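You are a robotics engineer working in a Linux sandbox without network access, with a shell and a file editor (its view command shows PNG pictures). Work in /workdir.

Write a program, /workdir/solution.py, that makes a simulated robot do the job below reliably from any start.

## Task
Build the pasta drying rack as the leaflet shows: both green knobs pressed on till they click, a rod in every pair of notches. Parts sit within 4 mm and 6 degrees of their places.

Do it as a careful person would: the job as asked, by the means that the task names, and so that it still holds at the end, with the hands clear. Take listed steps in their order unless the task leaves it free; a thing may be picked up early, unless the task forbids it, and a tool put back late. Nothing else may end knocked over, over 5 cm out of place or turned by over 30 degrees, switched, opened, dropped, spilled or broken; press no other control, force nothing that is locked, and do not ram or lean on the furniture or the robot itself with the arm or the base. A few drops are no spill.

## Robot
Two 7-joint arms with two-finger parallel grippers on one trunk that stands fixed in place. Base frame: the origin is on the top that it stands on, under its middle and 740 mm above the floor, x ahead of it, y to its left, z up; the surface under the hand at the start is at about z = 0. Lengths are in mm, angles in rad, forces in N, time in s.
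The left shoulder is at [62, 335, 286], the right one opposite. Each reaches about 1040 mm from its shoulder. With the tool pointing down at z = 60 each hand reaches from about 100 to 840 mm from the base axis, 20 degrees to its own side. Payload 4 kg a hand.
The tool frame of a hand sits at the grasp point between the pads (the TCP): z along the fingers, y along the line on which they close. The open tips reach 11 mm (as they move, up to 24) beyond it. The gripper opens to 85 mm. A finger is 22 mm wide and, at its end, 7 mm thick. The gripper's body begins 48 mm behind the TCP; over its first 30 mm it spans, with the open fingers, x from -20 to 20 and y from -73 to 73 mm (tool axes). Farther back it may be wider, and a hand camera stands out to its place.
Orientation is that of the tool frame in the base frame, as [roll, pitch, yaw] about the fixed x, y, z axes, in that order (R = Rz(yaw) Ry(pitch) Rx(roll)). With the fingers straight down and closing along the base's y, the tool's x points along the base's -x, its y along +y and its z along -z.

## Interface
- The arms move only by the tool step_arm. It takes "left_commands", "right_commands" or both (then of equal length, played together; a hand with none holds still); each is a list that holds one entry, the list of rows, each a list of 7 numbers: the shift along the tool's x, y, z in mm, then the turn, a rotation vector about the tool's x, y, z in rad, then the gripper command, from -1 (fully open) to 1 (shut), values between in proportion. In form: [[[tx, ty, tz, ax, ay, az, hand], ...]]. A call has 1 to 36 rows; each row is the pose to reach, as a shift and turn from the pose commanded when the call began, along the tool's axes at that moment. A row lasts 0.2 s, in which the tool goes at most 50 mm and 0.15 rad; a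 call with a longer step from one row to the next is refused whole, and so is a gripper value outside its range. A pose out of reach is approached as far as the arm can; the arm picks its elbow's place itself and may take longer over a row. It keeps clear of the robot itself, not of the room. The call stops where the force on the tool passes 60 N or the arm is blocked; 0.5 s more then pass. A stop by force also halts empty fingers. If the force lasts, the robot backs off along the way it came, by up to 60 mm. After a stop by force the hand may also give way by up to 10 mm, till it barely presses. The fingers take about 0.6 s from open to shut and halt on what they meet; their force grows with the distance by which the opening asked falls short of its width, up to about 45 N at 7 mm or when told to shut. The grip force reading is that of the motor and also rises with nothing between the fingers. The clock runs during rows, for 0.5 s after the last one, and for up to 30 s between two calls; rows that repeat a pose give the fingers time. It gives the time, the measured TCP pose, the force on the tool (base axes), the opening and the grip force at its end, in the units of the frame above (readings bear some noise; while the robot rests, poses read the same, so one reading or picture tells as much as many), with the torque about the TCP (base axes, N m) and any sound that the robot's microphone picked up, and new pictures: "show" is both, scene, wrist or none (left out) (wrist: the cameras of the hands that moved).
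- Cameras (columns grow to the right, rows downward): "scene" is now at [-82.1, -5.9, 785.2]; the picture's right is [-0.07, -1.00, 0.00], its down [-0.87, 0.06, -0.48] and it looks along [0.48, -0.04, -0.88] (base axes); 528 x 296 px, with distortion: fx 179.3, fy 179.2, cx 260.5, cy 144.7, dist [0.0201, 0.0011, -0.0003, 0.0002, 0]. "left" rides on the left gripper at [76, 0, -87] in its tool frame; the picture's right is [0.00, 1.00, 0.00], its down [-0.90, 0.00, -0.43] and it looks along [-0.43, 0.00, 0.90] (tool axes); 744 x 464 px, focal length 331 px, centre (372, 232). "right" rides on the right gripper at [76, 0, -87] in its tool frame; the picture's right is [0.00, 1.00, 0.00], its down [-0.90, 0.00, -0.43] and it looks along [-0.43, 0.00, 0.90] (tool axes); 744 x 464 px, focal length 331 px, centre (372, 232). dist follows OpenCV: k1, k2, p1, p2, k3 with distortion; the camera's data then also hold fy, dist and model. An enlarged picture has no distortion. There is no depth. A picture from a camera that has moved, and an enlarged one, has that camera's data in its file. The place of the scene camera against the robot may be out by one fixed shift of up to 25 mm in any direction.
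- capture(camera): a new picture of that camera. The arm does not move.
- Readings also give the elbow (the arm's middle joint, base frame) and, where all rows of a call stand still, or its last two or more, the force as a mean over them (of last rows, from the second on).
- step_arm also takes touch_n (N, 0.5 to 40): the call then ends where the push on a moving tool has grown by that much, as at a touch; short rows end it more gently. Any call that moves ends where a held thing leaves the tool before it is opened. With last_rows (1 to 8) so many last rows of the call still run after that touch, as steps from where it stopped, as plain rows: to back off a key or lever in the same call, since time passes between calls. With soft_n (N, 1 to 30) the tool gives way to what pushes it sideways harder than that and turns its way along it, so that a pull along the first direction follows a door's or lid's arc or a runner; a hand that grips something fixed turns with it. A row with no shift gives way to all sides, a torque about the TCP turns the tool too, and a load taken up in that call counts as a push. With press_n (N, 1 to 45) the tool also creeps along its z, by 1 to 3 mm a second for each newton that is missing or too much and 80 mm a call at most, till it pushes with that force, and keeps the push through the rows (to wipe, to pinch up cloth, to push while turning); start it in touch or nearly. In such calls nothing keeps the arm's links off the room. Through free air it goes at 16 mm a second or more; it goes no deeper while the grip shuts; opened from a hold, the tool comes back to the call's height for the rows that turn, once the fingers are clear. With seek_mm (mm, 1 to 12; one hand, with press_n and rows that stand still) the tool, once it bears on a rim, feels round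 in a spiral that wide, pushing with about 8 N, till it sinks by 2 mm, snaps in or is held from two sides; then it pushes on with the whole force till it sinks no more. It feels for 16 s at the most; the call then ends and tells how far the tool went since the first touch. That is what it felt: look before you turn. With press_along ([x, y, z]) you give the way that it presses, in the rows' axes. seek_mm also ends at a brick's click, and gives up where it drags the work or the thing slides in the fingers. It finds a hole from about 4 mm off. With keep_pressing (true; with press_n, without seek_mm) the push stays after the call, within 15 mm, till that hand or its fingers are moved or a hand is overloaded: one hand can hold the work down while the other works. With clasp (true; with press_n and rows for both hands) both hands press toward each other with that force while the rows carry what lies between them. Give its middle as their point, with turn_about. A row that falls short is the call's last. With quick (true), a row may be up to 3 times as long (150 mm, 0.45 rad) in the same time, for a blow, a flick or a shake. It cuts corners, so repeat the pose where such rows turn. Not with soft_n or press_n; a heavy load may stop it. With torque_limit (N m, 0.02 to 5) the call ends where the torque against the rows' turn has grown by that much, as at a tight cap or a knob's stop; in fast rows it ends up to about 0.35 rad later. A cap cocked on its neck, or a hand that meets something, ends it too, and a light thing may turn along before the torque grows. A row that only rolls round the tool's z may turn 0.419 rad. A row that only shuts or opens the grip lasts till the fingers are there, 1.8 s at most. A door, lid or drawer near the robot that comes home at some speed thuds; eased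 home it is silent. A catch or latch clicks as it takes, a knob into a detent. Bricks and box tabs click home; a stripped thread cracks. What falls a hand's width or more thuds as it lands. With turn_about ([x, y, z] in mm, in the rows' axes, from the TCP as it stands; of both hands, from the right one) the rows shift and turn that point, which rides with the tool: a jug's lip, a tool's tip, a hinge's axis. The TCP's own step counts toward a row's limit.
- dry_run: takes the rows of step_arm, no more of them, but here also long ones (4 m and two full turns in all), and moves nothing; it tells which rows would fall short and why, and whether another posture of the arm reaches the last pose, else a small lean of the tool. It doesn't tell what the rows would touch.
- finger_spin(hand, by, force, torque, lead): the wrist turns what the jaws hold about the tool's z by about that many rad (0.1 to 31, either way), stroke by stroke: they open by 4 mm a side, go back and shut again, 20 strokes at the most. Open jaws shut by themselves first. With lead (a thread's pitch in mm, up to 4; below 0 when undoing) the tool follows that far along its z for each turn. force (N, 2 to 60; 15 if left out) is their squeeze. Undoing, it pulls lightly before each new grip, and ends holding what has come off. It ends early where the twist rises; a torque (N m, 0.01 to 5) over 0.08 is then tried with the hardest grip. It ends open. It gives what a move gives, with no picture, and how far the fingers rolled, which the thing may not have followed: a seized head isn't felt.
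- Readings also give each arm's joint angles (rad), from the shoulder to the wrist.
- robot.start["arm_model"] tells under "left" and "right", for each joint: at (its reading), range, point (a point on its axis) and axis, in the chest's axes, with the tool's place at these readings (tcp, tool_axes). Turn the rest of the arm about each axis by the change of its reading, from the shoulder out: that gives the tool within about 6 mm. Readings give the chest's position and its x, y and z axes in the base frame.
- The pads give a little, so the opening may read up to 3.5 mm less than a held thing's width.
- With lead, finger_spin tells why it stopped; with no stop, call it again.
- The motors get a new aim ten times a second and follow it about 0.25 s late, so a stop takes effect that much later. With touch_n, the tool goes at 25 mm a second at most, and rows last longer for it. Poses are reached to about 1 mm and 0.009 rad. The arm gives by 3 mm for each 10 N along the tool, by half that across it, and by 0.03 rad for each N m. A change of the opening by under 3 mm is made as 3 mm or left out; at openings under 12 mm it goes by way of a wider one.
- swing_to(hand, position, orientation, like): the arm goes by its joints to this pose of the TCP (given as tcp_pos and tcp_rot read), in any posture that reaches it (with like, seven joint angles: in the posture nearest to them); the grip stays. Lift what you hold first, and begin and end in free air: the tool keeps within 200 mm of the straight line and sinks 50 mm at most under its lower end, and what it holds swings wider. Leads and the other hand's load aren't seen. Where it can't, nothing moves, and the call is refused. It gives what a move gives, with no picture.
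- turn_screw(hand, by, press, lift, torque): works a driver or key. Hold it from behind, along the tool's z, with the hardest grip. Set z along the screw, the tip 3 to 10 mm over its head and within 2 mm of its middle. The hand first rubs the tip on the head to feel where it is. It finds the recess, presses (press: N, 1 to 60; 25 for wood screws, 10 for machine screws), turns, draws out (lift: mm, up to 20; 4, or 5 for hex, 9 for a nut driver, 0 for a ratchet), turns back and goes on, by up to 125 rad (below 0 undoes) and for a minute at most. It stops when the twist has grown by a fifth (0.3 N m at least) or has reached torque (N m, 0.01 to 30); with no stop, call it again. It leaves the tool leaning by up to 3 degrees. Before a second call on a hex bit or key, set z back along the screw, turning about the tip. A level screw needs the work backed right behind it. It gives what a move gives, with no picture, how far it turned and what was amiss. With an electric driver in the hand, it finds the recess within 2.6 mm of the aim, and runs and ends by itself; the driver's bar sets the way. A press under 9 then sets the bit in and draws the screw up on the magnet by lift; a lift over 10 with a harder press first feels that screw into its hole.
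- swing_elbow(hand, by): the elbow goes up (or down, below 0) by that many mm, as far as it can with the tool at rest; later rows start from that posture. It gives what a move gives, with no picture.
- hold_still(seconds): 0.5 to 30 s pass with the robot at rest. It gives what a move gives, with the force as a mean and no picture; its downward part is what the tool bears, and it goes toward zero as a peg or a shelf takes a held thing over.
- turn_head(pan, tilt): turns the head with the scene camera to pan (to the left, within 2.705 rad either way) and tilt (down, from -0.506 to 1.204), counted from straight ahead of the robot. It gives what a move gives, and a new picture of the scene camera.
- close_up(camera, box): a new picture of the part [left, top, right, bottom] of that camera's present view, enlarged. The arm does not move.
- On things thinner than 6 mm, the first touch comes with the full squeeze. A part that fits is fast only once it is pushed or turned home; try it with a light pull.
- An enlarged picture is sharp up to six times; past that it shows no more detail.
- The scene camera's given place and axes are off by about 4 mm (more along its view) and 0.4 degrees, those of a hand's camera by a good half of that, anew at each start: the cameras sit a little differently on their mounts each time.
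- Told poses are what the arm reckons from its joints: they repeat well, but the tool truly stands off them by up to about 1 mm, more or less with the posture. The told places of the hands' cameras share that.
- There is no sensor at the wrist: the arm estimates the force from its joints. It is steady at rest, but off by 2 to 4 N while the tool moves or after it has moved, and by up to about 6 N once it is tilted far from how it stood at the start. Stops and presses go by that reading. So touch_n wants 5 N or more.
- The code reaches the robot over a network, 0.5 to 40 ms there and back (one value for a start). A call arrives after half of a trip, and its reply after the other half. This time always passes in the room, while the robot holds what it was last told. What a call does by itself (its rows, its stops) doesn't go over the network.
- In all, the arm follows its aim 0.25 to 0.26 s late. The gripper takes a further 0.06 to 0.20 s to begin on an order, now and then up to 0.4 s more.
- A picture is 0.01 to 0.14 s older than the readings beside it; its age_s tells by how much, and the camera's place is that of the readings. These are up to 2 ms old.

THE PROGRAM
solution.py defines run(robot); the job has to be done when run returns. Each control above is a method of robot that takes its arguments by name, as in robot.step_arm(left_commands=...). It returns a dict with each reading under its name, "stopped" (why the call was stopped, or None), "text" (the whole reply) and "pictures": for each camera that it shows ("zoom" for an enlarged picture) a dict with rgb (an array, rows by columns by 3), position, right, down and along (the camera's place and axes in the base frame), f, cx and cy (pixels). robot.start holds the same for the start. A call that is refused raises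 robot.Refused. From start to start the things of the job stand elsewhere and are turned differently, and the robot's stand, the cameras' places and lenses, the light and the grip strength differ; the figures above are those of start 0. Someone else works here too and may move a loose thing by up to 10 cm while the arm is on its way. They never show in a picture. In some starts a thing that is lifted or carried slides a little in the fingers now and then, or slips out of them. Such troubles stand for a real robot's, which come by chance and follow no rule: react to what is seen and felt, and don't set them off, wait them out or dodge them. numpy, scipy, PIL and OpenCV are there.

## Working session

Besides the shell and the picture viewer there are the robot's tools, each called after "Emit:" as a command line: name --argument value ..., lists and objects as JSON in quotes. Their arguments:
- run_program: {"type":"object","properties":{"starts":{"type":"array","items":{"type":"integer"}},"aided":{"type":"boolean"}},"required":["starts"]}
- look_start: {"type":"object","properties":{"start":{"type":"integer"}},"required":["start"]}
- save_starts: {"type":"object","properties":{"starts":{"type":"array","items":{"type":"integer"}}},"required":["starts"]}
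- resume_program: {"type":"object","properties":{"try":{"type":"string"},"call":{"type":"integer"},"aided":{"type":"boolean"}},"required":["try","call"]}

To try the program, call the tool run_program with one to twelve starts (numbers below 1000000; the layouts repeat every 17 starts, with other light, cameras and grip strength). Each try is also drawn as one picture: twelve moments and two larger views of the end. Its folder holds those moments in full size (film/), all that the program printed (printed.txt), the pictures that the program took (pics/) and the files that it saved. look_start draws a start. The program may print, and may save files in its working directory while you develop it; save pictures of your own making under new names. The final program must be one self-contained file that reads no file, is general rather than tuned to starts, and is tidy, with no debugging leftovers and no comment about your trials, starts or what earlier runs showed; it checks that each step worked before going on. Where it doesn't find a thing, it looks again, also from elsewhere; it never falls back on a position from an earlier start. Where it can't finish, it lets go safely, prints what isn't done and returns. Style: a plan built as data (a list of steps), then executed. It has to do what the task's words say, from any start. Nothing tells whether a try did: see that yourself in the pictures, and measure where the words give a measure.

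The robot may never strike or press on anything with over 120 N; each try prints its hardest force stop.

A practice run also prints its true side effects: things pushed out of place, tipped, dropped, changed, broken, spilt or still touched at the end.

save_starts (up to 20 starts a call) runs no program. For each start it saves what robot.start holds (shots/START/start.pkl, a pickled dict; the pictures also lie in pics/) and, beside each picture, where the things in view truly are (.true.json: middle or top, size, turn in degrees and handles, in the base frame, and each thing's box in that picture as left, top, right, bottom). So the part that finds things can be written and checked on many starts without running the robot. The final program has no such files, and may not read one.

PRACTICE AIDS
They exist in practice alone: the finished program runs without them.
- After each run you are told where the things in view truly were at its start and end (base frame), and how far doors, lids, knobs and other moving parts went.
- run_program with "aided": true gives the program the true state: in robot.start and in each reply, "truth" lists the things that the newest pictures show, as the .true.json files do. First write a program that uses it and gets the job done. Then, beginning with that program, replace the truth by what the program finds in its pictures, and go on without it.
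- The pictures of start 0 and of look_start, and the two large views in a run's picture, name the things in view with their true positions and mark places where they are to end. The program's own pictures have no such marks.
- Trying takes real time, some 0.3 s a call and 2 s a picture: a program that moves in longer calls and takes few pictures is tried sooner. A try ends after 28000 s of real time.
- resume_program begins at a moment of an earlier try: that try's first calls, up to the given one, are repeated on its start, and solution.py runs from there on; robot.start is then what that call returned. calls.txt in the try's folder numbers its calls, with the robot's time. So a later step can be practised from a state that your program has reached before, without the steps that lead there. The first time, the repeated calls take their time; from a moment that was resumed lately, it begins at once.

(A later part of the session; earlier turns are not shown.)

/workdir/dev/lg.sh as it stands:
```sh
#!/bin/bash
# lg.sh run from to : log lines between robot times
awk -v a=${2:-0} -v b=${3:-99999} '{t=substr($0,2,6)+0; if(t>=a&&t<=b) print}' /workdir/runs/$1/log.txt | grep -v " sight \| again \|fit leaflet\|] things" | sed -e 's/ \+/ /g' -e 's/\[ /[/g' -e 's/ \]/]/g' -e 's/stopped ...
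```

```bash
cd /workdir && for r in runs/021_*; do echo "== $r"; grep -i "trouble\|DROPPED" $r/log.txt | cut -c1-150; done; for r in runs/021_start55 runs/021_start57; do echo $r; grep "examine rod\|held rod" $r/log.txt | sed -e 's/ \+/ /g' -e 's/spread \[[^]]*\]//' | cut -c1-170; done
```

```text
== runs/021_start51
[ 170.6] TROUBLE Trouble('a move fell short') ['_carry_out:2106', 'carry_out:1961', 'move:1016']
[ 375.2] DROPPED arm 1 [230.2 -47.4 374.9] rpy[175.7   0.9  57. ]
[ 376.9] TROUBLE Trouble('the part has slipped out') ['_carry_out:2106', 'carry_out:1965', '_insert2:2110', 'insert:1885', 'sight:1861', 'travel:1263'
[ 534.1] TROUBLE Trouble('no arm can be taken') ['_carry_out:2106', 'carry_out:1956', 'approach:1788', 'choose:1732']
[ 616.8] TROUBLE Trouble('no arm can be taken') ['_carry_out:2106', 'carry_out:1956', 'approach:1788', 'choose:1732']
[ 718.8] TROUBLE Trouble('no arm can be taken') ['_carry_out:2106', 'carry_out:1956', 'approach:1788', 'choose:1732']
[ 819.7] TROUBLE Trouble('no arm can be taken') ['_carry_out:2106', 'carry_out:1956', 'approach:1788', 'choose:1732']
[ 921.2] TROUBLE Trouble('no arm can be taken') ['_carry_out:2106', 'carry_out:1956', 'approach:1788', 'choose:1732']
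[1084.7] TROUBLE Trouble('no arm can be taken') ['_carry_out:2106', 'carry_out:1956', 'approach:1788', 'choose:1732']
[1166.2] TROUBLE Trouble('no arm can be taken') ['_carry_out:2106', 'carry_out:1956', 'approach:1788', 'choose:1732']
[1261.4] TROUBLE Trouble('no arm can be taken') ['_carry_out:2106', 'carry_out:1956', 'approach:1788', 'choose:1732']
== runs/021_start52
[ 431.9] DROPPED knob 2 [ 427.7 -116.1  304.4] rpy[-179.8    1.1   39.1]
[ 433.6] TROUBLE Trouble('a move fell short') ['_carry_out:2106', 'carry_out:1965', '_insert2:2110', 'insert:1890', 'align:1874', 'move:1016']
[ 725.0] DROPPED rod 4 [ 282.1 -168.8  351.6] rpy[-179.5   -0.7   32.6]
[ 726.5] TROUBLE Trouble('the part has slipped out') ['_carry_out:2106', 'carry_out:1965', '_insert2:2110', 'insert:1885', 'sight:1861', 'travel:1263'
[ 906.7] DROPPED rod 6 [ 345.6 -439.2  256.1] rpy[170.3   0.4 -23.4]
[ 908.4] TROUBLE Trouble('the part has slipped out') ['_carry_out:2106', 'carry_out:1965', '_insert2:2110', 'insert:1885', 'sight:1861', 'travel:1263'
== runs/021_start53
[ 167.2] DROPPED post 1 [541.  247.6 303. ] rpy[ 178.8   -0.1 -131.5]
[ 168.9] TROUBLE Trouble('the part has slipped out') ['_carry_out:2106', 'carry_out:1965', '_insert2:2110', 'insert:1885', 'sight:1861', 'travel:1263'
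[ 545.8] DROPPED knob 2 [356.6  49.8 348.1] rpy[-167.5   20.4  -92. ]
[ 547.7] TROUBLE Trouble('the part has slipped out') ['_carry_out:2106', 'carry_out:1965', '_insert2:2110', 'insert:1885', 'sight:1861', 'travel:1263'
[ 895.3] DROPPED rod 4 [ 444.5 -233.   363.7] rpy[162.5 -16.9  11.3]
[ 897.0] TROUBLE Trouble('the part has slipped out') ['_carry_out:2106', 'carry_out:1965', '_insert2:2110', 'insert:1885', 'sight:1861', 'travel:1263'
[ 993.3] TROUBLE Trouble("the rod isn't where it was") ['_carry_out:2106', 'carry_out:1956', 'approach:1789', 'examine:1780']
== runs/021_start54
[ 175.7] DROPPED post 1 [248.5   0.  274.3] rpy[ 179.4    0.  -158. ]
[ 177.4] TROUBLE Trouble('a move was stopped') ['_carry_out:2106', 'carry_out:1965', '_insert2:2110', 'insert:1885', 'sight:1861', 'travel:1263']
[ 461.9] DROPPED tie bar [406.5  49.6 382.1] rpy[-179.2   -0.7 -158.7]
[ 463.6] TROUBLE Trouble('the part has slipped out') ['_carry_out:2106', 'carry_out:1965', '_insert2:2110', 'insert:1885', 'sight:1861', 'travel:1263'
[ 607.1] TROUBLE Trouble("the bar wasn't caught") ['_carry_out:2106', 'carry_out:1958', 'seize:1809']
[ 824.0] DROPPED knob 2 [239.8 135.7 379.1] rpy[-177.6   10.7  148.5]
[ 825.8] TROUBLE Trouble('the part has slipped out') ['_carry_out:2106', 'carry_out:1965', '_insert2:2110', 'insert:1885', 'sight:1861', 'travel:1263'
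== runs/021_start55
[ 209.8] DROPPED post 2 [363.4  68.8 261.3] rpy[-179.9    0.   -10.7]
[ 211.5] TROUBLE Trouble('a move fell short') ['_carry_out:2106', 'carry_out:1965', '_insert2:2110', 'insert:1890', 'align:1874', 'move:1016']
[ 398.3] DROPPED arm 1 [256.9  84.  301.1] rpy[179.7   0.   79.3]
[ 400.0] TROUBLE Trouble('the part has slipped out') ['_carry_out:2106', 'carry_out:1965', '_insert2:2110', 'insert:1885', 'sight:1861', 'travel:1263'
[ 912.4] DROPPED rod 4 [277.6 -75.  317.9] rpy[179.    1.2  79.7]
[ 914.6] TROUBLE Trouble('the part has slipped out') ['_carry_out:2106', 'carry_out:1965', '_insert2:2110', 'insert:1885', 'sight:1861', 'travel:1263'
[1101.2] TROUBLE Trouble("the rod isn't where it was") ['_carry_out:2106', 'carry_out:1956', 'approach:1789', 'examine:1780']
[1203.5] TROUBLE Trouble("the rod isn't where it was") ['_carry_out:2106', 'carry_out:1956', 'approach:1789', 'examine:1780']
[1360.0] TROUBLE Trouble("the rod isn't where it was") ['_carry_out:2106', 'carry_out:1956', 'approach:1789', 'examine:1780']
[1580.8] TROUBLE Trouble("the rod isn't where it was") ['_carry_out:2106', 'carry_out:1956', 'approach:1789', 'examine:1780']
[1775.5] TROUBLE Trouble('the part has slipped out') ['_carry_out:2106', 'carry_out:1965', '_insert2:2110', 'insert:1885', 'sight:1861', 'travel:1263'
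== runs/021_start56
[ 207.3] DROPPED post 2 [398.9 127.1 299.9] rpy[ 179.9   -0.1 -146.3]
[ 209.0] TROUBLE Trouble('the part has slipped out') ['_carry_out:2106', 'carry_out:1965', '_insert2:2110', 'insert:1885', 'sight:1861', 'travel:1263'
[ 420.2] DROPPED arm 1 [257.7 -66.2 303.2] rpy[179.7   0.4 123.6]
[ 421.9] TROUBLE Trouble('a move fell short') ['_carry_out:2106', 'carry_out:1965', '_insert2:2110', 'insert:1890', 'align:1874', 'move:1016']
[ 647.7] DROPPED knob 1 [450.8  62.1 340.8] rpy[179.6  -3.2  75.2]
[ 649.2] TROUBLE Trouble('the part has slipped out') ['_carry_out:2106', 'carry_out:1965', '_insert2:2110', 'insert:1885', 'sight:1861', 'travel:1263'
[ 725.9] TROUBLE Trouble('no knob can be taken') ['_carry_out:2106', 'carry_out:1956', 'approach:1788', 'choose:1732']
[ 820.7] TROUBLE Trouble('no knob can be taken') ['_carry_out:2106', 'carry_out:1956', 'approach:1788', 'choose:1732']
[ 917.1] TROUBLE Trouble('no knob can be taken') ['_carry_out:2106', 'carry_out:1956', 'approach:1788', 'choose:1732']
[1013.0] TROUBLE Trouble('no knob can be taken') ['_carry_out:2106', 'carry_out:1956', 'approach:1788', 'choose:1732']
[1106.5] TROUBLE Trouble('no knob can be taken') ['_carry_out:2106', 'carry_out:1956', 'approach:1788', 'choose:1732']
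[1197.5] TROUBLE Trouble('no knob can be taken') ['_carry_out:2106', 'carry_out:1956', 'approach:1788', 'choose:1732']
[1284.8] TROUBLE Trouble('no knob can be taken') ['_carry_out:2106', 'carry_out:1956', 'approach:1788', 'choose:1732']
== runs/021_start57
[ 334.4] DROPPED tie bar [433.  258.6 245.7] rpy[ 176.2    6.2 -122.1]
[ 336.1] TROUBLE Trouble('the part has slipped out') ['_carry_out:2106', 'carry_out:1965', '_insert2:2110', 'insert:1885', 'sight:1861', 'travel:1263'
[ 558.7] TROUBLE Trouble("the post isn't where it was") ['_carry_out:2106', 'carry_out:1965', '_insert2:2110', 'insert:1885', 'sight:1869', 'measure_m
[ 749.9] DROPPED rod 1 [ 383.5 -253.2  266.2] rpy[-180.     1.1  -72.4]
[ 751.4] TROUBLE Trouble('the part has slipped out') ['_carry_out:2106', 'carry_out:1965', '_insert2:2110', 'insert:1885', 'sight:1861', 'travel:1263'
[ 967.5] DROPPED rod 3 [283.  111.3 312.9] rpy[179.2   0.9  -9. ]
[ 969.0] TROUBLE Trouble('the part has slipped out') ['_carry_out:2106', 'carry_out:1965', '_insert2:2110', 'insert:1885', 'sight:1861', 'travel:1263'
[1080.3] TROUBLE Trouble("the rod isn't where it was") ['_carry_out:2106', 'carry_out:1956', 'approach:1789', 'examine:1780']
[1395.9] TROUBLE Trouble('no rod is seen') ['_carry_out:2106', 'carry_out:1956', 'approach:1786']
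[1577.6] TROUBLE Trouble('the part has slipped out') ['_carry_out:2106', 'carry_out:1965', '_insert2:2110', 'insert:1885', 'sight:1861', 'travel:1263'
[1714.8] TROUBLE Trouble("the rod isn't where it was") ['_carry_out:2106', 'carry_out:1956', 'approach:1789', 'examine:1780']
[1823.4] TROUBLE Trouble("the rod isn't where it was") ['_carry_out:2106', 'carry_out:1956', 'approach:1789', 'examine:1780']
[1974.5] TROUBLE Trouble("the rod isn't where it was") ['_carry_out:2106', 'carry_out:1956', 'approach:1789', 'examine:1780']
[2177.6] TROUBLE Trouble('a move fell short') ['_carry_out:2106', 'carry_out:1961', 'move:1016']
[2367.6] TROUBLE Trouble("the rod isn't where it was") ['_carry_out:2106', 'carry_out:1956', 'approach:1789', 'examine:1780']
== runs/021_start58
[ 547.0] DROPPED rod 3 [168.9 107.6 322.7] rpy[-179.9   -0.2   -2. ]
[ 548.5] TROUBLE Trouble('the part has slipped out') ['_carry_out:2106', 'carry_out:1965', '_insert2:2110', 'insert:1885', 'sight:1861', 'travel:1263'
[ 712.9] DROPPED rod 4 [ 378.7 -244.3  284.2] rpy[172.7  -3.9  15.2]
[ 714.6] TROUBLE Trouble('the part has slipped out') ['_carry_out:2106', 'carry_out:1965', '_insert2:2110', 'insert:1885', 'sight:1861', 'travel:1263'
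[ 791.6] TROUBLE Trouble('no rod can be taken') ['_carry_out:2106', 'carry_out:1956', 'approach:1788', 'choose:1732']
[ 883.2] TROUBLE Trouble('no rod can be taken') ['_carry_out:2106', 'carry_out:1956', 'approach:1788', 'choose:1732']
[ 977.7] TROUBLE Trouble('no rod can be taken') ['_carry_out:2106', 'carry_out:1956', 'approach:1788', 'choose:1732']
[1063.5] TROUBLE Trouble('no rod can be taken') ['_carry_out:2106', 'carry_out:1956', 'approach:1788', 'choose:1732']
[1150.0] TROUBLE Trouble('no rod can be taken') ['_carry_out:2106', 'carry_out:1956', 'approach:1788', 'choose:1732']
[1235.7] TROUBLE Trouble('no rod can be taken') ['_carry_out:2106', 'carry_out:1956', 'approach:1788', 'choose:1732']
[1329.2] TROUBLE Trouble('no rod can be taken') ['_carry_out:2106', 'carry_out:1956', 'approach:1788', 'choose:1732']
runs/021_start55
[ 749.8] fit examine rod [ 390.2 -388.1 26.9] rpy[-0. 0.2 76.7] sup 0.99 fill 0.99 found 740 miss 5 len 745 #65 moved [ 3.6 -0.1 0.7] rpy[-0. -0. -0.] 
[ 756.6] fit held rod (1) [ 390.2 -388.2 26.8] rpy[ 0.3 -0.1 76.7] sup 1.00 fill 1.00 found 170 miss 0 len 170 #66 moved [-0.3 0.2 0.2] rpy[-0. -0.5 0.3]  grip [-50.5 0.2
[ 766.5] fit held rod (1) [ 347.7 -228.8 308. ] rpy[ 0. -0.1 -101.2] sup 1.00 fill 0.82 found 347 miss 0 len 347 #67 moved [-0. -0.1 -0.5] rpy[-0. 0. -0.1]  grip [-50.5 0
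[ 770.4] fit held rod (1) [385.3 -43.1 282.9] rpy[ -0.1 -0.1 -100.9] sup 0.99 fill 0.93 found 342 miss 4 len 346 #68 moved [-0. 0. -0.2] rpy[-0. 0.1 0. ]  grip [-50.4 0.1
[ 804.4] fit examine rod [ 195.6 -342.1 27.4] rpy[ 0. -0.2 76.7] sup 0.99 fill 0.98 found 757 miss 7 len 764 #72 moved [ 0.1 -0.7 1.9] rpy[-0. -0.2 0.1] 
[ 811.5] fit held rod (1) [ 195.3 -342.4 27.7] rpy[ -0.1 -0.6 -103.1] sup 1.00 fill 1.00 found 178 miss 0 len 178 #73 moved [-0. 0.3 0.1] rpy[-0. -0.8 0.2]  grip [-48.8 0
[ 819.3] fit held rod (1) [ 268.9 -215.4 308.6] rpy[ 0.1 0.2 -100.7] sup 1.00 fill 0.96 found 356 miss 1 len 357 #74 moved [-0. -0. -0.4] rpy[0. 0.1 0. ]  grip [-48.8 0.3
[ 823.3] fit held rod (1) [303.9 -29.1 282.5] rpy[ -0.2 0.5 -101.2] sup 1.00 fill 0.97 found 358 miss 0 len 358 #75 moved [-0. -0.1 -1.2] rpy[ 0. 0.6 -0. ]  grip [-48.7 0
[ 843.7] fit examine rod [ 234.3 -351.1 27.6] rpy[-0. -0. 76.7] sup 0.99 fill 0.96 found 765 miss 6 len 771 #79 moved [ 0.1 -0.1 1.4] rpy[-0. -0.2 -0.1] 
[ 850.5] fit held rod (1) [ 233.7 -351. 26.8] rpy[ -0.2 -0. -103. ] sup 1.00 fill 0.94 found 175 miss 0 len 175 #80 moved [-0. 0.3 -1.1] rpy[-0. -0.1 0.3]  grip [-49. 0.3
[ 863.6] fit held rod (1) [454.1 136.5 308.5] rpy[ 0.1 0.4 79.3] sup 1.00 fill 0.99 found 359 miss 0 len 359 #81 moved [-0.1 -0.1 -1.1] rpy[ 0. 0.3 -0.1]  grip [-48.9 0.3
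[ 867.5] fit held rod (1) [417.8 -49.9 285. ] rpy[ 0.3 0.1 79.4] sup 1.00 fill 0.99 found 360 miss 0 len 360 #82 moved [-0. 0. -0.3] rpy[0. 0.2 0. ]  grip [-48.9 0.3 16.3
[ 895.2] fit examine rod [ 351.2 -379.2 26.3] rpy[ 0. -0.2 76.7] sup 1.00 fill 0.97 found 777 miss 2 len 779 #86 moved [-0.2 -0.1 0.2] rpy[-0. -0.1 -0. ] 
[ 902.4] fit held rod (1) [ 351.7 -379.6 27.4] rpy[ -0.2 -0.3 -103.4] sup 1.00 fill 1.00 found 175 miss 0 len 175 #87 moved [ 0.4 -0. 0.7] rpy[-0. -0.2 -0. ]  grip [-48.2
[ 910.2] fit held rod (1) [ 237.2 -208.4 308.9] rpy[ 0.1 0. -100.5] sup 1.00 fill 1.00 found 360 miss 0 len 360 #88 moved [-0.1 0.1 -1. ] rpy[0. 0.1 0.1]  grip [-48.1 0.1
[1025.2] fit examine rod [ 274.2 -360.4 26.1] rpy[ 0. 0. 76.7] sup 1.00 fill 0.68 found 777 miss 0 len 777 #102 moved [ 0.6 -0.4 -0.6] rpy[0. 0.4 0.2] 
[1032.3] fit held rod (1) [ 274.3 -361. 27.3] rpy[ -0. -0.1 -103.4] sup 1.00 fill 0.86 found 171 miss 0 len 171 #103 moved [0.6 0.3 0.7] rpy[ 0. -0.1 0.2]  grip [-50.7 0.
[1039.6] fit held rod (1) [ 235.7 -207.4 309.2] rpy[ 0.1 -0.3 -100.7] sup 0.98 fill 0.62 found 339 miss 7 len 346 #104 moved [ 0. -0. 0.1] rpy[-0. -0.2 -0. ]  grip [-50.7
[1042.6] fit held rod (1) [272.1 -20.8 282.2] rpy[ 0. 0.9 -100.8] sup 0.98 fill 0.76 found 344 miss 4 len 348 #105 moved [-0.1 -0.1 -1.6] rpy[ 0. 0.8 -0. ]  grip [-50.6 0
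[1064.9] fit examine rod [ 313.1 -370.2 25.1] rpy[-0. 0. 76.6] sup 0.99 fill 0.85 found 751 miss 8 len 759 #109 moved [ 0. -0.3 -1.7] rpy[-0. -0. 0.] 
[1072.2] fit held rod (1) [ 312.9 -370.2 27.6] rpy[ 0.1 -0.3 -103.3] sup 1.00 fill 0.99 found 167 miss 0 len 167 #110 moved [ 0.2 -0. 2.5] rpy[-0. -0.4 -0. ]  grip [-50.9
[1079.5] fit held rod (1) [ 418.1 -241.5 310.1] rpy[ -0.1 -1. -100.6] sup 1.00 fill 0.95 found 337 miss 0 len 337 #111 moved [-0. 0.2 0.9] rpy[-0. -0.9 0.2]  grip [-50.9 
[1082.7] fit held rod (1) [452.3 -55. 280.9] rpy[ -0. 1.8 -100.6] sup 1.00 fill 0.99 found 342 miss 0 len 342 #112 moved [-0.1 -0.3 -3. ] rpy[ 0. 1.8 -0.1]  grip [-50.9 -
[1101.2] fit examine rod [ 293.7 -273.7 17.9] rpy[ 0. 0.4 166.6] sup 0.64 fill 0.54 found 412 miss 244 len 656 #116 moved [6.3 0.5 2.9] rpy[-0. 0.2 -0. ] 
[1203.5] fit examine rod [ 270.5 -451.4 12.4] rpy[ 0. -0.1 166.5] sup 0.56 fill 0.41 found 411 miss 309 len 720 #130 moved [14.9 -0.7 0.2] rpy[ 0. -0.1 -0.1] 
[1305.3] fit examine rod [272.4 -20. 258.4] rpy[ 0.1 7. 79.2] sup 0.97 fill 0.56 found 731 miss 18 len 749 #144 moved [-1.4 -2.2 4.3] rpy[-0. 0.2 0.1] 
[1313.0] fit held rod (1) [272.2 -20.3 258.1] rpy[ 0.3 7.1 79.4] sup 0.92 fill 0.61 found 162 miss 12 len 174 #145 moved [-0.5 0.2 -0.6] rpy[-0. -0. 0.2]  grip [-49.5 0.2
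[1324.0] fit held rod (1) [ 235.6 -206.9 311.2] rpy[ -0.3 -0.4 -101. ] sup 1.00 fill 0.65 found 352 miss 1 len 353 #146 moved [0. 0. 1.] rpy[-0. -0.5 0. ]  grip [-49.5 0.
[1327.0] fit held rod (1) [271.6 -20.3 283.9] rpy[ -0.3 0.4 -101. ] sup 1.00 fill 0.79 found 350 miss 0 len 350 #147 moved [-0. -0.1 -0.7] rpy[ 0. 0.4 -0. ]  grip [-49.5 
[1360.0] fit examine rod [ -77.7 -125.1 249.3] rpy[-0.1 1. 90. ] sup 0.34 fill 0.00 found 233 miss 442 len 675 #151 moved [20.1 3.5 -0.1] rpy[ 0. -0.1 -2. ] 
[1542.8] fit examine rod [272.2 -19.3 257.9] rpy[-0.1 6.9 79.2] sup 0.88 fill 0.54 found 673 miss 82 len 755 #178 moved [-10. 0.7 9.4] rpy[-0. 6.6 -0.3] 
[1550.0] fit held rod (1) [272.7 -19.5 258.6] rpy[-0. 6.7 79.5] sup 1.00 fill 0.65 found 173 miss 0 len 173 #179 moved [-0.6 0.3 0.2] rpy[ 0. -0.2 0.2]  grip [-49.6 0.3 1
[1554.8] fit held rod (1) [308.4 167. 309.1] rpy[-0.1 0.2 79.6] sup 0.98 fill 0.76 found 341 miss 8 len 349 #180 moved [ 0. -0.1 -0.5] rpy[ 0. 0.3 -0. ]  grip [-49.6 0.2 
[1558.0] fit held rod (1) [272.9 -19.9 278.8] rpy[-0.2 5.3 79. ] sup 0.90 fill 0.58 found 319 miss 41 len 360 #181 moved [-0.3 -0.4 -6.1] rpy[-0. 5.3 -0.4]  grip [-49.3 -
[1580.8] fit examine rod [ 293.2 -271.9 12.6] rpy[ 0. -0.2 166.5] sup 0.63 fill 0.59 found 412 miss 252 len 664 #185 moved [ 9.2 -0.3 -0.8] rpy[ 0. -0.2 -0. ] 
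[1762.6] fit examine rod [ 323.9 -280.9 19.5] rpy[ 0. -0.1 166.6] sup 0.67 fill 0.47 found 483 miss 241 len 724 #212 moved [-11.9 1.1 5.9] rpy[ 0. -0.1 0.1] 
[1769.9] fit held rod (1) [ 334.4 -283.1 4.4] rpy[ 0.2 -3.2 -13.2] sup 0.99 fill 0.97 found 178 miss 1 len 180 #213 moved [ 10.2 0.3 -15.2] rpy[-0. -3.4 0.4]  grip [-60.2
[1882.9] fit examine rod [230.9 -42.3 21.3] rpy[ 0.1 6.8 154. ] sup 0.94 fill 1.00 found 724 miss 46 len 769 #227 moved [-0.1 0.8 -1.5] rpy[ 0. -0.1 -0. ] 
[1890.1] fit held rod (1) [230.5 -43.3 22.2] rpy[ -0.1 -6.3 -26. ] sup 1.00 fill 1.00 found 165 miss 0 len 165 #228 moved [-0.2 0.1 0.9] rpy[-0. 0.5 0.2]  grip [-50.2 0.1
[1903.9] fit held rod (1) [ 201.5 -200.2 309.7] rpy[ 0. -0.6 -100.8] sup 1.00 fill 0.99 found 345 miss 0 len 345 #229 moved [-0. -0. 1.] rpy[-0. -0.9 -0.1]  grip [-50.2 0
[1907.8] fit held rod (1) [238.1 -13.5 282.4] rpy[ 0. 1.2 -100.7] sup 1.00 fill 0.99 found 345 miss 1 len 346 #230 moved [-0.1 -0.1 -2.1] rpy[ 0. 1.2 -0.1]  grip [-50.1 -
runs/021_start57
[ 739.0] fit examine rod [ 407.5 -311. 26.6] rpy[-0. 0.1 82.2] sup 0.99 fill 1.00 found 764 miss 11 len 776 #82 moved [-0.7 -0.2 1.6] rpy[ 0. -0.5 -0. ] 
[ 745.9] fit held rod (1) [ 407.6 -311.2 27.1] rpy[ 0.3 -0.1 82.3] sup 0.99 fill 1.00 found 180 miss 2 len 182 #83 moved [-0.3 -0.6 0.3] rpy[-0. -0.2 -0.1]  grip [-48.9 -
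[ 861.2] fit examine rod [ 327.5 -300.8 28. ] rpy[-0. 0. 82.1] sup 0.98 fill 0.97 found 768 miss 20 len 788 #97 moved [3.5 0.1 0.8] rpy[-0. -0.5 0. ] 
[ 868.0] fit held rod (1) [ 327. -300.8 27.8] rpy[ -0.1 -0. -97.9] sup 1.00 fill 0.98 found 176 miss 0 len 176 #98 moved [-0.6 0.4 -0.7] rpy[-0. -0.1 0.2]  grip [-50.1 0.
[ 877.6] fit held rod (1) [143.1 113.9 308.3] rpy[ 0.1 0.3 171.3] sup 1.00 fill 1.00 found 366 miss 0 len 366 #99 moved [-0. -0.2 -0.9] rpy[ 0. 0.1 -0.1]  grip [-50.1 0.2
[ 882.2] fit held rod (1) [330.8 84.9 280.8] rpy[ -0. 4.2 171. ] sup 1.00 fill 1.00 found 373 miss 0 len 373 #100 moved [-0.2 -0.1 -4.5] rpy[ 0. 4.2 -0.1]  grip [-49.9 0.
[ 901.7] fit examine rod [ 287.8 -295.2 26.8] rpy[-0. 0. 82.1] sup 0.98 fill 0.88 found 751 miss 20 len 772 #104 moved [-1.1 0.1 -2.1] rpy[-0. -0.5 0.1] 
[ 908.6] fit held rod (1) [ 286.9 -295.2 27.7] rpy[ 0.1 -0.2 -97.8] sup 1.00 fill 0.75 found 175 miss 0 len 175 #105 moved [-0.1 0.4 0.4] rpy[-0. -0.2 0.3]  grip [-49.9 0
[ 920.8] fit held rod (1) [505. -26. 290.5] rpy[ 0.1 14.9 -9.1] sup 0.93 fill 0.97 found 343 miss 23 len 366 #106 moved [ -0.2 -0.2 -19.2] rpy[ 0. 14.8 -0.2]  grip [-49.8
[ 923.3] fit held rod (1) [504.7 -25. 308.2] rpy[ 0.1 0.7 -9.2] sup 0.98 fill 0.96 found 376 miss 8 len 385 #107 moved [-0.7 -0. -1.1] rpy[ 0. 0.6 -0. ]  grip [-48.8 0.1 
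[ 926.3] fit held rod (1) [317.8 5.2 284.3] rpy[ 0.2 0.2 -9. ] sup 1.00 fill 0.96 found 395 miss 1 len 396 #108 moved [-0. -0. -0.1] rpy[ 0. 0. -0.]  grip [-48.8 0.1 31.7
[ 950.8] fit examine rod [ 248.2 -289.7 27. ] rpy[-0. -0.2 82.1] sup 0.99 fill 0.98 found 748 miss 5 len 753 #112 moved [-0.9 -0.4 1.7] rpy[ 0. -0.4 -0. ] 
[ 957.8] fit held rod (1) [ 247.4 -289.6 27.5] rpy[ -0.1 -0.4 -97.6] sup 1.00 fill 0.87 found 177 miss 0 len 177 #113 moved [-0.3 0.5 0.2] rpy[-0. -0.8 0.3]  grip [-49.4 
[ 966.0] fit held rod (1) [148.2 150. 307.7] rpy[ -0.2 0.5 170.6] sup 0.99 fill 1.00 found 365 miss 2 len 367 #114 moved [-0.1 -0.2 -1.1] rpy[-0. 0.4 -0.2]  grip [-49.4 0
[1080.3] fit examine rod [ -68. -112.9 249.2] rpy[-0. 0.4 90.1] sup 0.31 fill 0.00 found 234 miss 484 len 718 #128 moved [19.5 -5.8 -0.4] rpy[ 0. -0.3 -1.2] 
[1278.8] fit examine rod [ 208.3 -284.3 26.5] rpy[-0. -0.1 82.1] sup 0.98 fill 1.00 found 770 miss 15 len 785 #155 moved [-1. 0.9 -1. ] rpy[-0. -0.3 -0.1] 
[1285.4] fit held rod (1) [ 206.8 -284.2 28.4] rpy[ -0.1 -0.8 -97.8] sup 1.00 fill 1.00 found 174 miss 0 len 174 #156 moved [-0.6 0.3 1.8] rpy[-0. -1.1 0.1]  grip [-49.7 
[1295.3] fit held rod (1) [148.3 148.7 308.6] rpy[ 0.2 0.6 171.1] sup 1.00 fill 1.00 found 365 miss 0 len 365 #157 moved [-0.1 -0.1 -1.5] rpy[ 0. 0.5 -0. ]  grip [-49.6 0
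[1298.4] fit held rod (1) [335.6 118.6 280.7] rpy[ 0.1 4. 170.9] sup 1.00 fill 1.00 found 375 miss 0 len 375 #158 moved [-0.2 -0. -4.5] rpy[ 0. 4.1 -0. ]  grip [-49.5 0.2
[1321.7] fit examine rod [ 366.6 -305.1 27.3] rpy[-0. 0.3 82.4] sup 0.97 fill 1.00 found 708 miss 27 len 735 #162 moved [ 0.5 -0.3 0.5] rpy[-0. 0.1 0.1] 
[1328.8] fit held rod (1) [ 366.9 -305.3 27.3] rpy[ 0. 0.1 82.4] sup 1.00 fill 1.00 found 167 miss 0 len 167 #163 moved [-0.2 -0.3 -0.2] rpy[-0. -0. 0.2]  grip [-68.7 -0.
[1341.2] fit held rod (1) [500.2 -58.6 307.4] rpy[ 0.3 0.8 -9.3] sup 0.99 fill 1.00 found 328 miss 4 len 332 #164 moved [ 0.1 -0.1 -2.1] rpy[ 0. 0.7 -0.1]  grip [-68.8 -0
[1344.1] fit held rod (1) [313.4 -27.5 284.1] rpy[-0. 0.1 -8.8] sup 0.99 fill 1.00 found 323 miss 6 len 329 #165 moved [ 0. 0.1 -0.3] rpy[0. 0.1 0. ]  grip [-68.8 -0.2 22
[1365.2] fit examine rod [ 395.8 -238.2 25.3] rpy[ 0. -4.3 88. ] sup 0.98 fill 1.00 found 771 miss 18 len 789 #169 moved [ 0.9 -0.4 0.4] rpy[-0. 0. -0.] 
[1371.8] fit held rod (1) [ 395.8 -239.3 26.7] rpy[-0. -4.8 88.3] sup 0.97 fill 1.00 found 199 miss 7 len 206 #170 moved [-0.9 -0.4 1.4] rpy[-0. -0.4 0. ]  grip [-47.8 -0
[1381.0] fit held rod (1) [154.3 184.3 309.4] rpy[ 0.1 0.5 171.2] sup 0.99 fill 1.00 found 385 miss 8 len 393 #171 moved [-0. 0.1 -1.2] rpy[0. 0.2 0. ]  grip [-47.8 -0.3 
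[1384.5] fit held rod (1) [340.5 155.2 285.7] rpy[ -0.2 -0.3 171.2] sup 1.00 fill 1.00 found 389 miss 0 len 389 #172 moved [-0.1 -0. 0.2] rpy[ 0. -0.5 -0. ]  grip [-47.7 
[1510.7] fit examine rod [336.6 119.4 248.6] rpy[ -0.2 -2.4 171. ] sup 0.97 fill 1.00 found 758 miss 23 len 781 #189 moved [-0.1 -0.4 -0.9] rpy[0. 0. 0.1] 
[1518.1] fit held rod (1) [336.7 118.7 247.5] rpy[-0. 3.2 -8.9] sup 0.97 fill 1.00 found 199 miss 5 len 204 #190 moved [ 0.8 -0.4 -1. ] rpy[-0. 0.6 0. ]  grip [-51. -0.4 
[1527.6] fit held rod (1) [148.7 148.9 309.1] rpy[ 0. 0.8 171.3] sup 0.99 fill 1.00 found 366 miss 6 len 371 #191 moved [-0.1 0.1 0.4] rpy[0. 0.8 0.1]  grip [-51. -0.3 20
[1530.6] fit held rod (1) [336.1 119.5 282.5] rpy[ -0.1 0.9 171. ] sup 1.00 fill 1.00 found 376 miss 0 len 376 #192 moved [-0. -0. -1.2] rpy[ 0. 0.7 -0. ]  grip [-50.9 -0
[1566.0] fit examine rod [ 338.7 -210.5 12.8] rpy[ 0. -0. 172.2] sup 0.65 fill 0.57 found 488 miss 277 len 766 #196 moved [-6.3 -0.4 -0.6] rpy[-0. 0. 0.] 
[1573.0] fit held rod (1) [ 337.3 -210.5 4.6] rpy[ 0.1 -2.3 -7.8] sup 0.99 fill 0.99 found 185 miss 1 len 187 #197 moved [-0.8 0.2 -8.6] rpy[-0. -2.3 0.1]  grip [-49.2 0.
[1677.0] fit examine rod [336.9 119.1 249.2] rpy[ -0. -2.5 170.9] sup 0.98 fill 1.00 found 728 miss 16 len 744 #211 moved [0.1 0.2 0.1] rpy[-0. -0.1 -0. ] 
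[1683.7] fit held rod (1) [337.5 119.3 248.6] rpy[ 0.1 -2.5 171. ] sup 1.00 fill 1.00 found 176 miss 0 len 176 #212 moved [-1.3 0.2 -1.1] rpy[-0. -0.1 0.1]  grip [-48.9 0
[1689.2] fit held rod (1) [149.7 149.9 309. ] rpy[ 0.1 -0.3 170.8] sup 1.00 fill 1.00 found 365 miss 0 len 365 #213 moved [ 0.1 -0. 0.8] rpy[ 0. -0.1 -0. ]  grip [-49. 0.
[1692.6] fit held rod (1) [336.7 119.8 282.3] rpy[ 0.2 0.4 170.8] sup 1.00 fill 1.00 found 372 miss 0 len 372 #214 moved [ 0. 0. -0.6] rpy[0. 0.3 0. ]  grip [-49.1 0.2 12
[1714.8] fit examine rod [ 342.5 -105.4 13.4] rpy[ -0. -0.2 162.8] sup 0.46 fill 0.49 found 317 miss 346 len 662 #218 moved [16.4 -1.5 -1.1] rpy[-0. -0.9 0.2] 
[1823.4] fit examine rod [ 301.7 -282. 19.9] rpy[ 0. -0.1 162.7] sup 0.60 fill 0.52 found 430 miss 288 len 718 #232 moved [-11.8 -0.5 6.4] rpy[-0. -0.2 -0.1] 
[1932.5] fit examine rod [336.3 119.8 248.7] rpy[ 0.1 -2.2 170.9] sup 0.96 fill 1.00 found 659 miss 28 len 687 #246 moved [-0.4 -0.1 -0.4] rpy[0. 0.1 0.1] 
[1939.3] fit held rod (1) [336.3 119.6 247.8] rpy[ 0.2 3.2 -9.1] sup 0.98 fill 1.00 found 153 miss 2 len 155 #247 moved [ 0.8 0.1 -0.9] rpy[ 0. 0.7 -0. ]  grip [-70.5 0.1
[1950.6] fit held rod (1) [149.3 149.5 310.1] rpy[ -0.1 -0.5 170.8] sup 1.00 fill 1.00 found 314 miss 2 len 316 #248 moved [-0. 0.1 0.5] rpy[ 0. -0.5 0. ]  grip [-70.5 0.
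[1953.8] fit held rod (1) [336.5 118.6 284.1] rpy[ -0.3 0.2 170.9] sup 1.00 fill 1.00 found 312 miss 1 len 313 #249 moved [-0. 0. -0.4] rpy[0. 0.2 0. ]  grip [-70.5 0.2 2
[1974.5] fit examine rod [-71.9 235.1 250.5] rpy[-0. -0.8 90.3] sup 0.06 fill 0.00 found 49 miss 645 len 695 #253 moved [18.7 -0.3 0.2] rpy[ 0. -0.1 1.7] 
[2169.2] fit examine rod [ 324.7 -102.4 19.6] rpy[ -0. -0.2 162.8] sup 0.73 fill 0.52 found 563 miss 212 len 775 #280 moved [20.8 1.3 7. ] rpy[-0. -0.3 0.1] 
[2176.2] fit held rod (1) [ 325.9 -104.7 4.9] rpy[ -0.1 -5.6 -17.1] sup 0.93 fill 0.92 found 204 miss 14 len 218 #281 moved [ 2.5 -0.8 -14.7] rpy[-0. -5.7 -0. ]  grip [-2
[2367.6] fit examine rod [ 350.9 -106. 14.5] rpy[ -0. -0.4 163. ] sup 0.44 fill 0.44 found 304 miss 351 len 655 #308 moved [15.2 -1. 1.8] rpy[-0. -0.7 0.1] 
```

```bash
cd /workdir && bash dev/lg.sh 021_start55 905 1110 200 | head -40; grep "] things" runs/021_start55/log.txt | sed -n 4,9p | cut -c1-700; awk '$2>905 && $2<1010' runs/021_start55/calls.txt | head -5; head -3 runs/021_start55/calls.txt; ls runs/021_start55/pics | wc -l
```

```text
[905.1] route right [[364.0, -331.0, 124.0], [364.0, -331.0, 354.0], [245.0, -160.0, 322.0]]
[910.2] fit held rod (1) [237.2 -208.4 308.9] rpy[0.1 0. -100.5] sup 1.00 fill 1.00 found 360 miss 0 len 360 #88 moved [-0.1 0.1 -1.] rpy[0. 0.1 0.1]  grip [-48.1 0.1 13.6] rpy[180. 0.1 179.9]
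[912.4] reply right [277.6 -75. 317.9] rpy[179. 1.2 79.7] w 19.6 F [1.1 1.2 0.7] ['heard: thud']
[912.4] DROPPED rod 4 [277.6 -75. 317.9] rpy[179. 1.2 79.7]
[914.6] TROUBLE Trouble('the part has slipped out') ['_carry_out:2106', 'carry_out:1965', '_insert2:2110', 'insert:1885', 'sight:1861', 'travel:1263']
[1002.2] fit inspect post 1 [325.6 -137.8 21.] rpy[0. 0. 79.] sup 0.98 fill 0.88 found 669 miss 46 len 426 #89 moved [0.1 -0.3 -0.9] rpy[0. 0. -0.2] 
[1002.2] fit inspect post 2 [364.9 68.2 22.2] rpy[-0.1 -0. 78.] sup 1.00 fill 0.90 found 935 miss 3 len 665 #90 moved [-0.1 -0.3 0.2] rpy[-0.1 -0. -1.2] 
[1002.2] fit inspect arm 1 [325.7 -138. 222.3] rpy[-0.1 0.1 169.1] sup 0.97 fill 0.91 found 3242 miss 247 len 1645 #91 moved [0. 0.2 1.3] rpy[-0.1 0.1 -0.2] 
[1002.2] fit inspect arm 2 [364.6 68.5 222.4] rpy[-0.1 -0.1 169.2] sup 0.99 fill 0.97 found 3708 miss 162 len 1714 #92 moved [0. -0.3 0.2] rpy[-0.1 -0.1 -0.] 
[1002.2] fit inspect tie bar [345.4 -35.6 247.5] rpy[0.5 -0.2 79.3] sup 0.95 fill 0.91 found 2048 miss 339 len 1555 #93 moved [-0.8 -0.3 -0.] rpy[0.5 -0.2 -0.] 
[1002.2] fit inspect knob 1 [325.7 -137.9 260.1] rpy[0. 0.1 78.9] sup 0.96 fill 0.99 found 370 miss 17 len 388 #94 moved [-0.2 0.1 0.6] rpy[0. 0.1 -0.4] 
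[1002.2] fit inspect knob 2 [364.6 68.2 259.9] rpy[0. -0.3 78.9] sup 0.98 fill 0.95 found 370 miss 8 len 377 #95 moved [-0.1 -0.1 -0.8] rpy[0. -0.3 -0.3] 
[1002.2] fit inspect rod 1 [384.7 -41.9 244.] rpy[0. -0. 79.2] sup 0.96 fill 0.98 found 1942 miss 77 len 2020 #96 moved [0.5 -0.2 -0.4] rpy[0. -0. -0.1] 
[1002.2] fit inspect rod 2 [305.6 -26.8 244.1] rpy[-0.1 -0.1 79.3] sup 0.98 fill 0.93 found 1673 miss 43 len 1716 #97 moved [0.4 0.3 -0.2] rpy[-0.1 -0.1 0.] 
[1002.2] fit inspect rod 3 [419.2 -48.1 243.7] rpy[0. 0.1 79.4] sup 0.99 fill 0.98 found 1878 miss 20 len 1898 #98 moved [0.9 -0.2 -0.7] rpy[0. 0.1 0.1] 
[1002.2] fit inspect rod 4 [272.4 -10.5 244.2] rpy[0. -0.4 79.3] sup 0.07 fill 0.06 found 128 miss 1598 len 1726 #99 moved [10.1 1. -0.1] rpy[0. -0.4 -0.1] 
[1002.2] fit inspect rod 5 [453.3 -55.7 244.1] rpy[-0. -0.4 79.7] sup 0.32 fill 0.09 found 560 miss 1137 len 1697 #100 moved [-0.2 -0.1 -0.3] rpy[-0. -0.4 0.4] 
[1002.2] fit inspect rod 6 [231.1 -38.2 245.2] rpy[0. 0.1 78.7] sup 0.13 fill 0.01 found 182 miss 1395 len 1577 #101 moved [-24.9 1.4 0.9] rpy[0. 0.1 -0.6] 
[1002.2] STEP rod 4 cpu 177
[1002.2] choice left cost 6.8 thing [274. -361. 27.] grasp (-50, 0) lean 0.0 tool [285.4 -312.3 39.4] rpy[-180. -0.3 76.4] setdown False q [1.3 0.98 -0. 0.8 0. 1.36 -2.63]
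[1002.2] route left [[400.0, 90.0, 370.0], [265.0, -53.0, 463.0], [237.0, -301.0, 144.0]]
[1025.2] fit examine rod [274.2 -360.4 26.1] rpy[0. 0. 76.7] sup 1.00 fill 0.68 found 777 miss 0 len 777 #102 moved [0.6 -0.4 -0.6] rpy[0. 0.4 0.2] 
[1032.3] fit held rod (1) [274.3 -361. 27.3] rpy[-0. -0.1 -103.4] sup 1.00 fill 0.86 found 171 miss 0 len 171 #103 moved [0.6 0.3 0.7] rpy[0. -0.1 0.2]  grip [-50.7 0.3 11.8] rpy[-180. 0.1 179.8]
[1034.3] route left [[286.0, -311.0, 124.0], [215.0, -219.0, 407.0], [245.0, -157.0, 321.0]]
[1039.6] fit held rod (1) [235.7 -207.4 309.2] rpy[0.1 -0.3 -100.7] sup 0.98 fill 0.62 found 339 miss 7 len 346 #104 moved [0. -0. 0.1] rpy[-0. -0.2 -0.]  grip [-50.7 0.3 11.6] rpy[180. 0.3 179.8]
[1042.6] fit held rod (1) [272.1 -20.8 282.2] rpy[0. 0.9 -100.8] sup 0.98 fill 0.76 found 344 miss 4 len 348 #105 moved [-0.1 -0.1 -1.6] rpy[0. 0.8 -0.]  grip [-50.6 0.2 13.2] rpy[-180. -0.5 179.8]
[1042.6] fit mate arm [325.7 -138.2 222.2] rpy[0.3 -0. 169.1] sup 0.98 fill 0.84 found 1240 miss 114 len 640 #106 moved [0. 0.2 -0.1] rpy[0.4 -0.1 -0.] 
[1042.6] fit mate arm [364.7 68.4 222.2] rpy[0. 0. 169.2] sup 0.99 fill 0.76 found 1145 miss 31 len 561 #107 moved [-0.1 0.1 -0.2] rpy[0.2 0.1 0.] 
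[1046.5] reply left [280.8 28.8 262.6] rpy[180. 0.6 79.1] w 11.5 F [-2.5 0.1 1.3] ["touch
[1046.5] insert rod 4 short 5.7 rel [0.4 -0. 5.7] rpy[0. -0.1 -0.] F [-2.5 0.1 1.3]
[1051.1] fit inspect rod 4 [272.1 -21. 244.7] rpy[0. 0.1 79.4] sup 0.82 fill 0.61 found 333 miss 90 len 423 #108 moved [-0.2 -0.7 0.5] rpy[0. 0.1 0.1] 
[1051.1] STEP rod 5 cpu 180
[1051.1] choice right cost 4.7 thing [313. -370. 27.] grasp (-50, 0) lean 0.0 tool [327.4 -322.2 38.7] rpy[-165.7 0.1 76.6] setdown False q [-0.02 0.28 0. 2.15 -0.06 0.96 1.4]
[1064.9] fit examine rod [313.1 -370.2 25.1] rpy[-0. 0. 76.6] sup 0.99 fill 0.85 found 751 miss 8 len 759 #109 moved [0. -0.3 -1.7] rpy[-0. -0. 0.] 
[1072.2] fit held rod (1) [312.9 -370.2 27.6] rpy[0.1 -0.3 -103.3] sup 1.00 fill 0.99 found 167 miss 0 len 167 #110 moved [0.2 -0. 2.5] rpy[-0. -0.4 -0.]  grip [-50.9 -0. 10.] rpy[180. 0.4 -180.]
[1074.2] route right [[325.0, -321.0, 122.0], [369.0, -366.0, 297.0], [427.0, -192.0, 320.0]]
[1079.5] fit held rod (1) [418.1 -241.5 310.1] rpy[-0.1 -1. -100.6] sup 1.00 fill 0.95 found 337 miss 0 len 337 #111 moved [-0. 0.2 0.9] rpy[-0. -0.9 0.2]  grip [-50.9 0.2 9.1] rpy[180. 1.3 179.8]
[1082.7] fit held rod (1) [452.3 -55. 280.9] rpy[-0. 1.8 -100.6] sup 1.00 fill 0.99 found 342 miss 0 len 342 #112 moved [-0.1 -0.3 -3.] rpy[0. 1.8 -0.1]  grip [-50.9 -0. 12.1] rpy[180. -0.5 180.]
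[1082.7] fit mate arm [325.8 -138.2 222.3] rpy[0.2 0. 168.5] sup 0.97 fill 0.82 found 1000 miss 60 len 535 #113 moved [-0.1 -0. 0.1] rpy[-0. 0. -0.5] 
[1082.7] fit mate arm [364.9 67.7 221.9] rpy[0. 0.1 169.1] sup 0.98 fill 0.72 found 786 miss 64 len 403 #114 moved [-0.4 0.6 -0.2] rpy[0. 0.1 -0.1] 
[1002.2] things [('wall', [1095, 0, 750]), ('holder', [460, 295, 17]), ('holder', [465, 369, 17]), ('leaflet', [605, -24, 133]), ('base', [345, -35, 26]), ('post', [326, -138, 146]), ('post', [365, 68, 147]), ('arm', [326, -138, 235]), ('arm', [365, 68, 235]), ('bar', [345, -36, 254]), ('knob', [326, -138, 273]), ('knob', [365, 68, 273]), ('rod', [385, -42, 244]), ('rod', [306, -27, 244]), ('rod', [419, -48, 244]), ('rod', [313, -370, 27]), ('rod', [274, -361, 27]), ('rod', [300, -275, 15])] missing {} built ['base', 'post 1', 'post 2', 'arm 1', 'arm 2', 'tie bar', 'knob 1', 'knob 2', 'rod 1', 'rod 2', 'rod 3']
[1182.1] things [('wall', [1095, 0, 750]), ('holder', [460, 295, 17]), ('holder', [465, 369, 17]), ('leaflet', [605, -25, 133]), ('base', [345, -35, 26]), ('post', [326, -138, 146]), ('post', [365, 68, 146]), ('arm', [326, -138, 235]), ('arm', [365, 68, 235]), ('bar', [346, -36, 254]), ('knob', [326, -138, 273]), ('knob', [365, 68, 273]), ('rod', [385, -42, 244]), ('rod', [306, -27, 245]), ('rod', [419, -48, 244]), ('rod', [271, -22, 244]), ('rod', [453, -56, 244]), ('rod', [285, -456, 12])] missing {} built ['base', 'post 1', 'post 2', 'arm 1', 'arm 2', 'tie bar', 'knob 1', 'knob 2', 'rod 1', 'rod 2', 'rod 3', 'rod 4', 'rod 5']
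[1284.6] things [('wall', [1095, 0, 750]), ('holder', [460, 295, 17]), ('holder', [465, 369, 17]), ('leaflet', [605, -25, 133]), ('base', [345, -35, 26]), ('post', [326, -138, 146]), ('post', [365, 68, 147]), ('arm', [326, -138, 235]), ('arm', [365, 68, 235]), ('bar', [346, -35, 254]), ('knob', [326, -138, 273]), ('knob', [365, 68, 273]), ('rod', [385, -42, 244]), ('rod', [306, -27, 244]), ('rod', [419, -49, 244]), ('rod', [454, -56, 243]), ('rod', [270, -19, 254]), ('rod', [-74, -145, 250])] missing {} built ['base', 'post 1', 'post 2', 'arm 1', 'arm 2', 'tie bar', 'knob 1', 'knob 2', 'rod 1', 'rod 2', 'rod 3', 'rod 5']
[1451.2] things [('wall', [1095, 0, 750]), ('holder', [460, 295, 17]), ('holder', [465, 369, 17]), ('leaflet', [606, -24, 133]), ('base', [345, -35, 26]), ('post', [326, -138, 147]), ('post', [365, 68, 146]), ('arm', [326, -138, 236]), ('arm', [365, 68, 235]), ('bar', [346, -35, 254]), ('knob', [326, -138, 273]), ('knob', [365, 68, 273]), ('rod', [385, -42, 245]), ('rod', [306, -26, 244]), ('rod', [419, -49, 245]), ('rod', [271, -22, 245]), ('rod', [454, -57, 243])] missing {'rod': 1} built ['base', 'post 1', 'post 2', 'arm 1', 'arm 2', 'tie bar', 'knob 1', 'knob 2', 'rod 1', 'rod 2', 'rod 3', 'rod 4', 'rod 5']
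[1517.2] things [('wall', [1095, 0, 750]), ('holder', [460, 295, 17]), ('holder', [465, 369, 17]), ('leaflet', [607, -25, 137]), ('base', [345, -35, 26]), ('post', [326, -138, 146]), ('post', [365, 68, 147]), ('arm', [326, -138, 236]), ('arm', [365, 68, 235]), ('bar', [346, -35, 254]), ('knob', [326, -138, 273]), ('knob', [365, 68, 273]), ('rod', [385, -42, 244]), ('rod', [306, -26, 244]), ('rod', [419, -49, 245]), ('rod', [275, -10, 249]), ('rod', [453, -57, 244])] missing {'rod': 1} built ['base', 'post 1', 'post 2', 'arm 1', 'arm 2', 'tie bar', 'knob 1', 'knob 2', 'rod 1', 'rod 2', 'rod 3', 'rod 5']
[1517.2] things [('wall', [1095, 0, 750]), ('holder', [460, 295, 17]), ('holder', [465, 369, 17]), ('leaflet', [607, -25, 137]), ('base', [345, -35, 26]), ('post', [326, -138, 146]), ('post', [365, 68, 147]), ('arm', [326, -138, 236]), ('arm', [365, 68, 235]), ('bar', [346, -35, 254]), ('knob', [326, -138, 273]), ('knob', [365, 68, 273]), ('rod', [385, -42, 244]), ('rod', [306, -26, 244]), ('rod', [419, -49, 245]), ('rod', [275, -10, 249]), ('rod', [453, -57, 244]), ('rod', [302, -274, 13])] missing {} built ['base', 'post 1', 'post 2', 'arm 1', 'arm 2', 'tie bar', 'knob 1', 'knob 2', 'rod 1', 'rod 2', 'rod 3', 'rod 5']
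585 905.1 s step_arm
586 907.2 s step_arm
587 909.1 s step_arm
588 910.2 s hold_still
589 910.2 s capture
1 5.0 s step_arm
2 7.3 s step_arm
3 10.7 s step_arm
712
```

```bash
cd /workdir && cat dev/mont.py; cat > dev/picsat.py <<'E'
import sys,glob,os,json,cv2,numpy as np
def pics_between(run,t0,t1):
    """files of the non-zoom captures between robot times"""
    d=f'/workdir/runs/{run}'; calls=[l.split() for l in open(d+'/calls.txt')]
    caps=[float(c[1]) for c in calls if c[3]=='capture']
    fs=[f for f in sorted(glob.glob(d+'/pics/*.png')) if f.endswith(('left.png','right.png')) and not os.path.basename(f).startswith('000')]
    assert len(fs)>=len(caps)-1,(len(fs),len(caps))
    return [f for f,t in zip(fs,caps) if t0<=t<=t1]
if __name__=='__main__':
    fs=pics_between(sys.argv[1],float(sys.argv[2]),float(sys.argv[3])); print([os.path.basename(f) for f in fs])
    ims=[cv2.resize(cv2.imread(f),(496,309)) for f in fs][:16]; ims+=[ims[0]*0]*(-len(ims)%4)
    cv2.imwrite('/tmp/m.png',np.vstack([np.hstack(ims[i:i+4]) for i in range(0,len(ims),4)]))
E
python3 dev/picsat.py 021_start55 915 1003
```

```text
import cv2,numpy as np,sys
def mont(files,out,cols=3,scale=1.0):
    ims=[cv2.imread(f) if isinstance(f,str) else f for f in files]
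    h=max(i.shape[0] for i in ims); w=max(i.shape[1] for i in ims)
    rows=(len(ims)+cols-1)//cols
    W=np.zeros((h*rows,w*cols,3),np.uint8)
    for k,i in enumerate(ims): W[h*(k//cols):h*(k//cols)+i.shape[0],w*(k%cols):w*(k%cols)+i.shape[1]]=i
    if scale!=1: W=cv2.resize(W,None,fx=scale,fy=scale,interpolation=cv2.INTER_AREA)
    cv2.imwrite(out,W)
if __name__=='__main__':
    mont(sys.argv[4:],sys.argv[1],int(sys.argv[2]),float(sys.argv[3]))
['248_right.png', '252_right.png', '255_right.png', '261_right.png', '272_left.png', '276_left.png', '280_right.png', '283_right.png', '286_right.png', '290_right.png', '293_right.png', '296_right.png', '299_right.png', '303_left.png']
```

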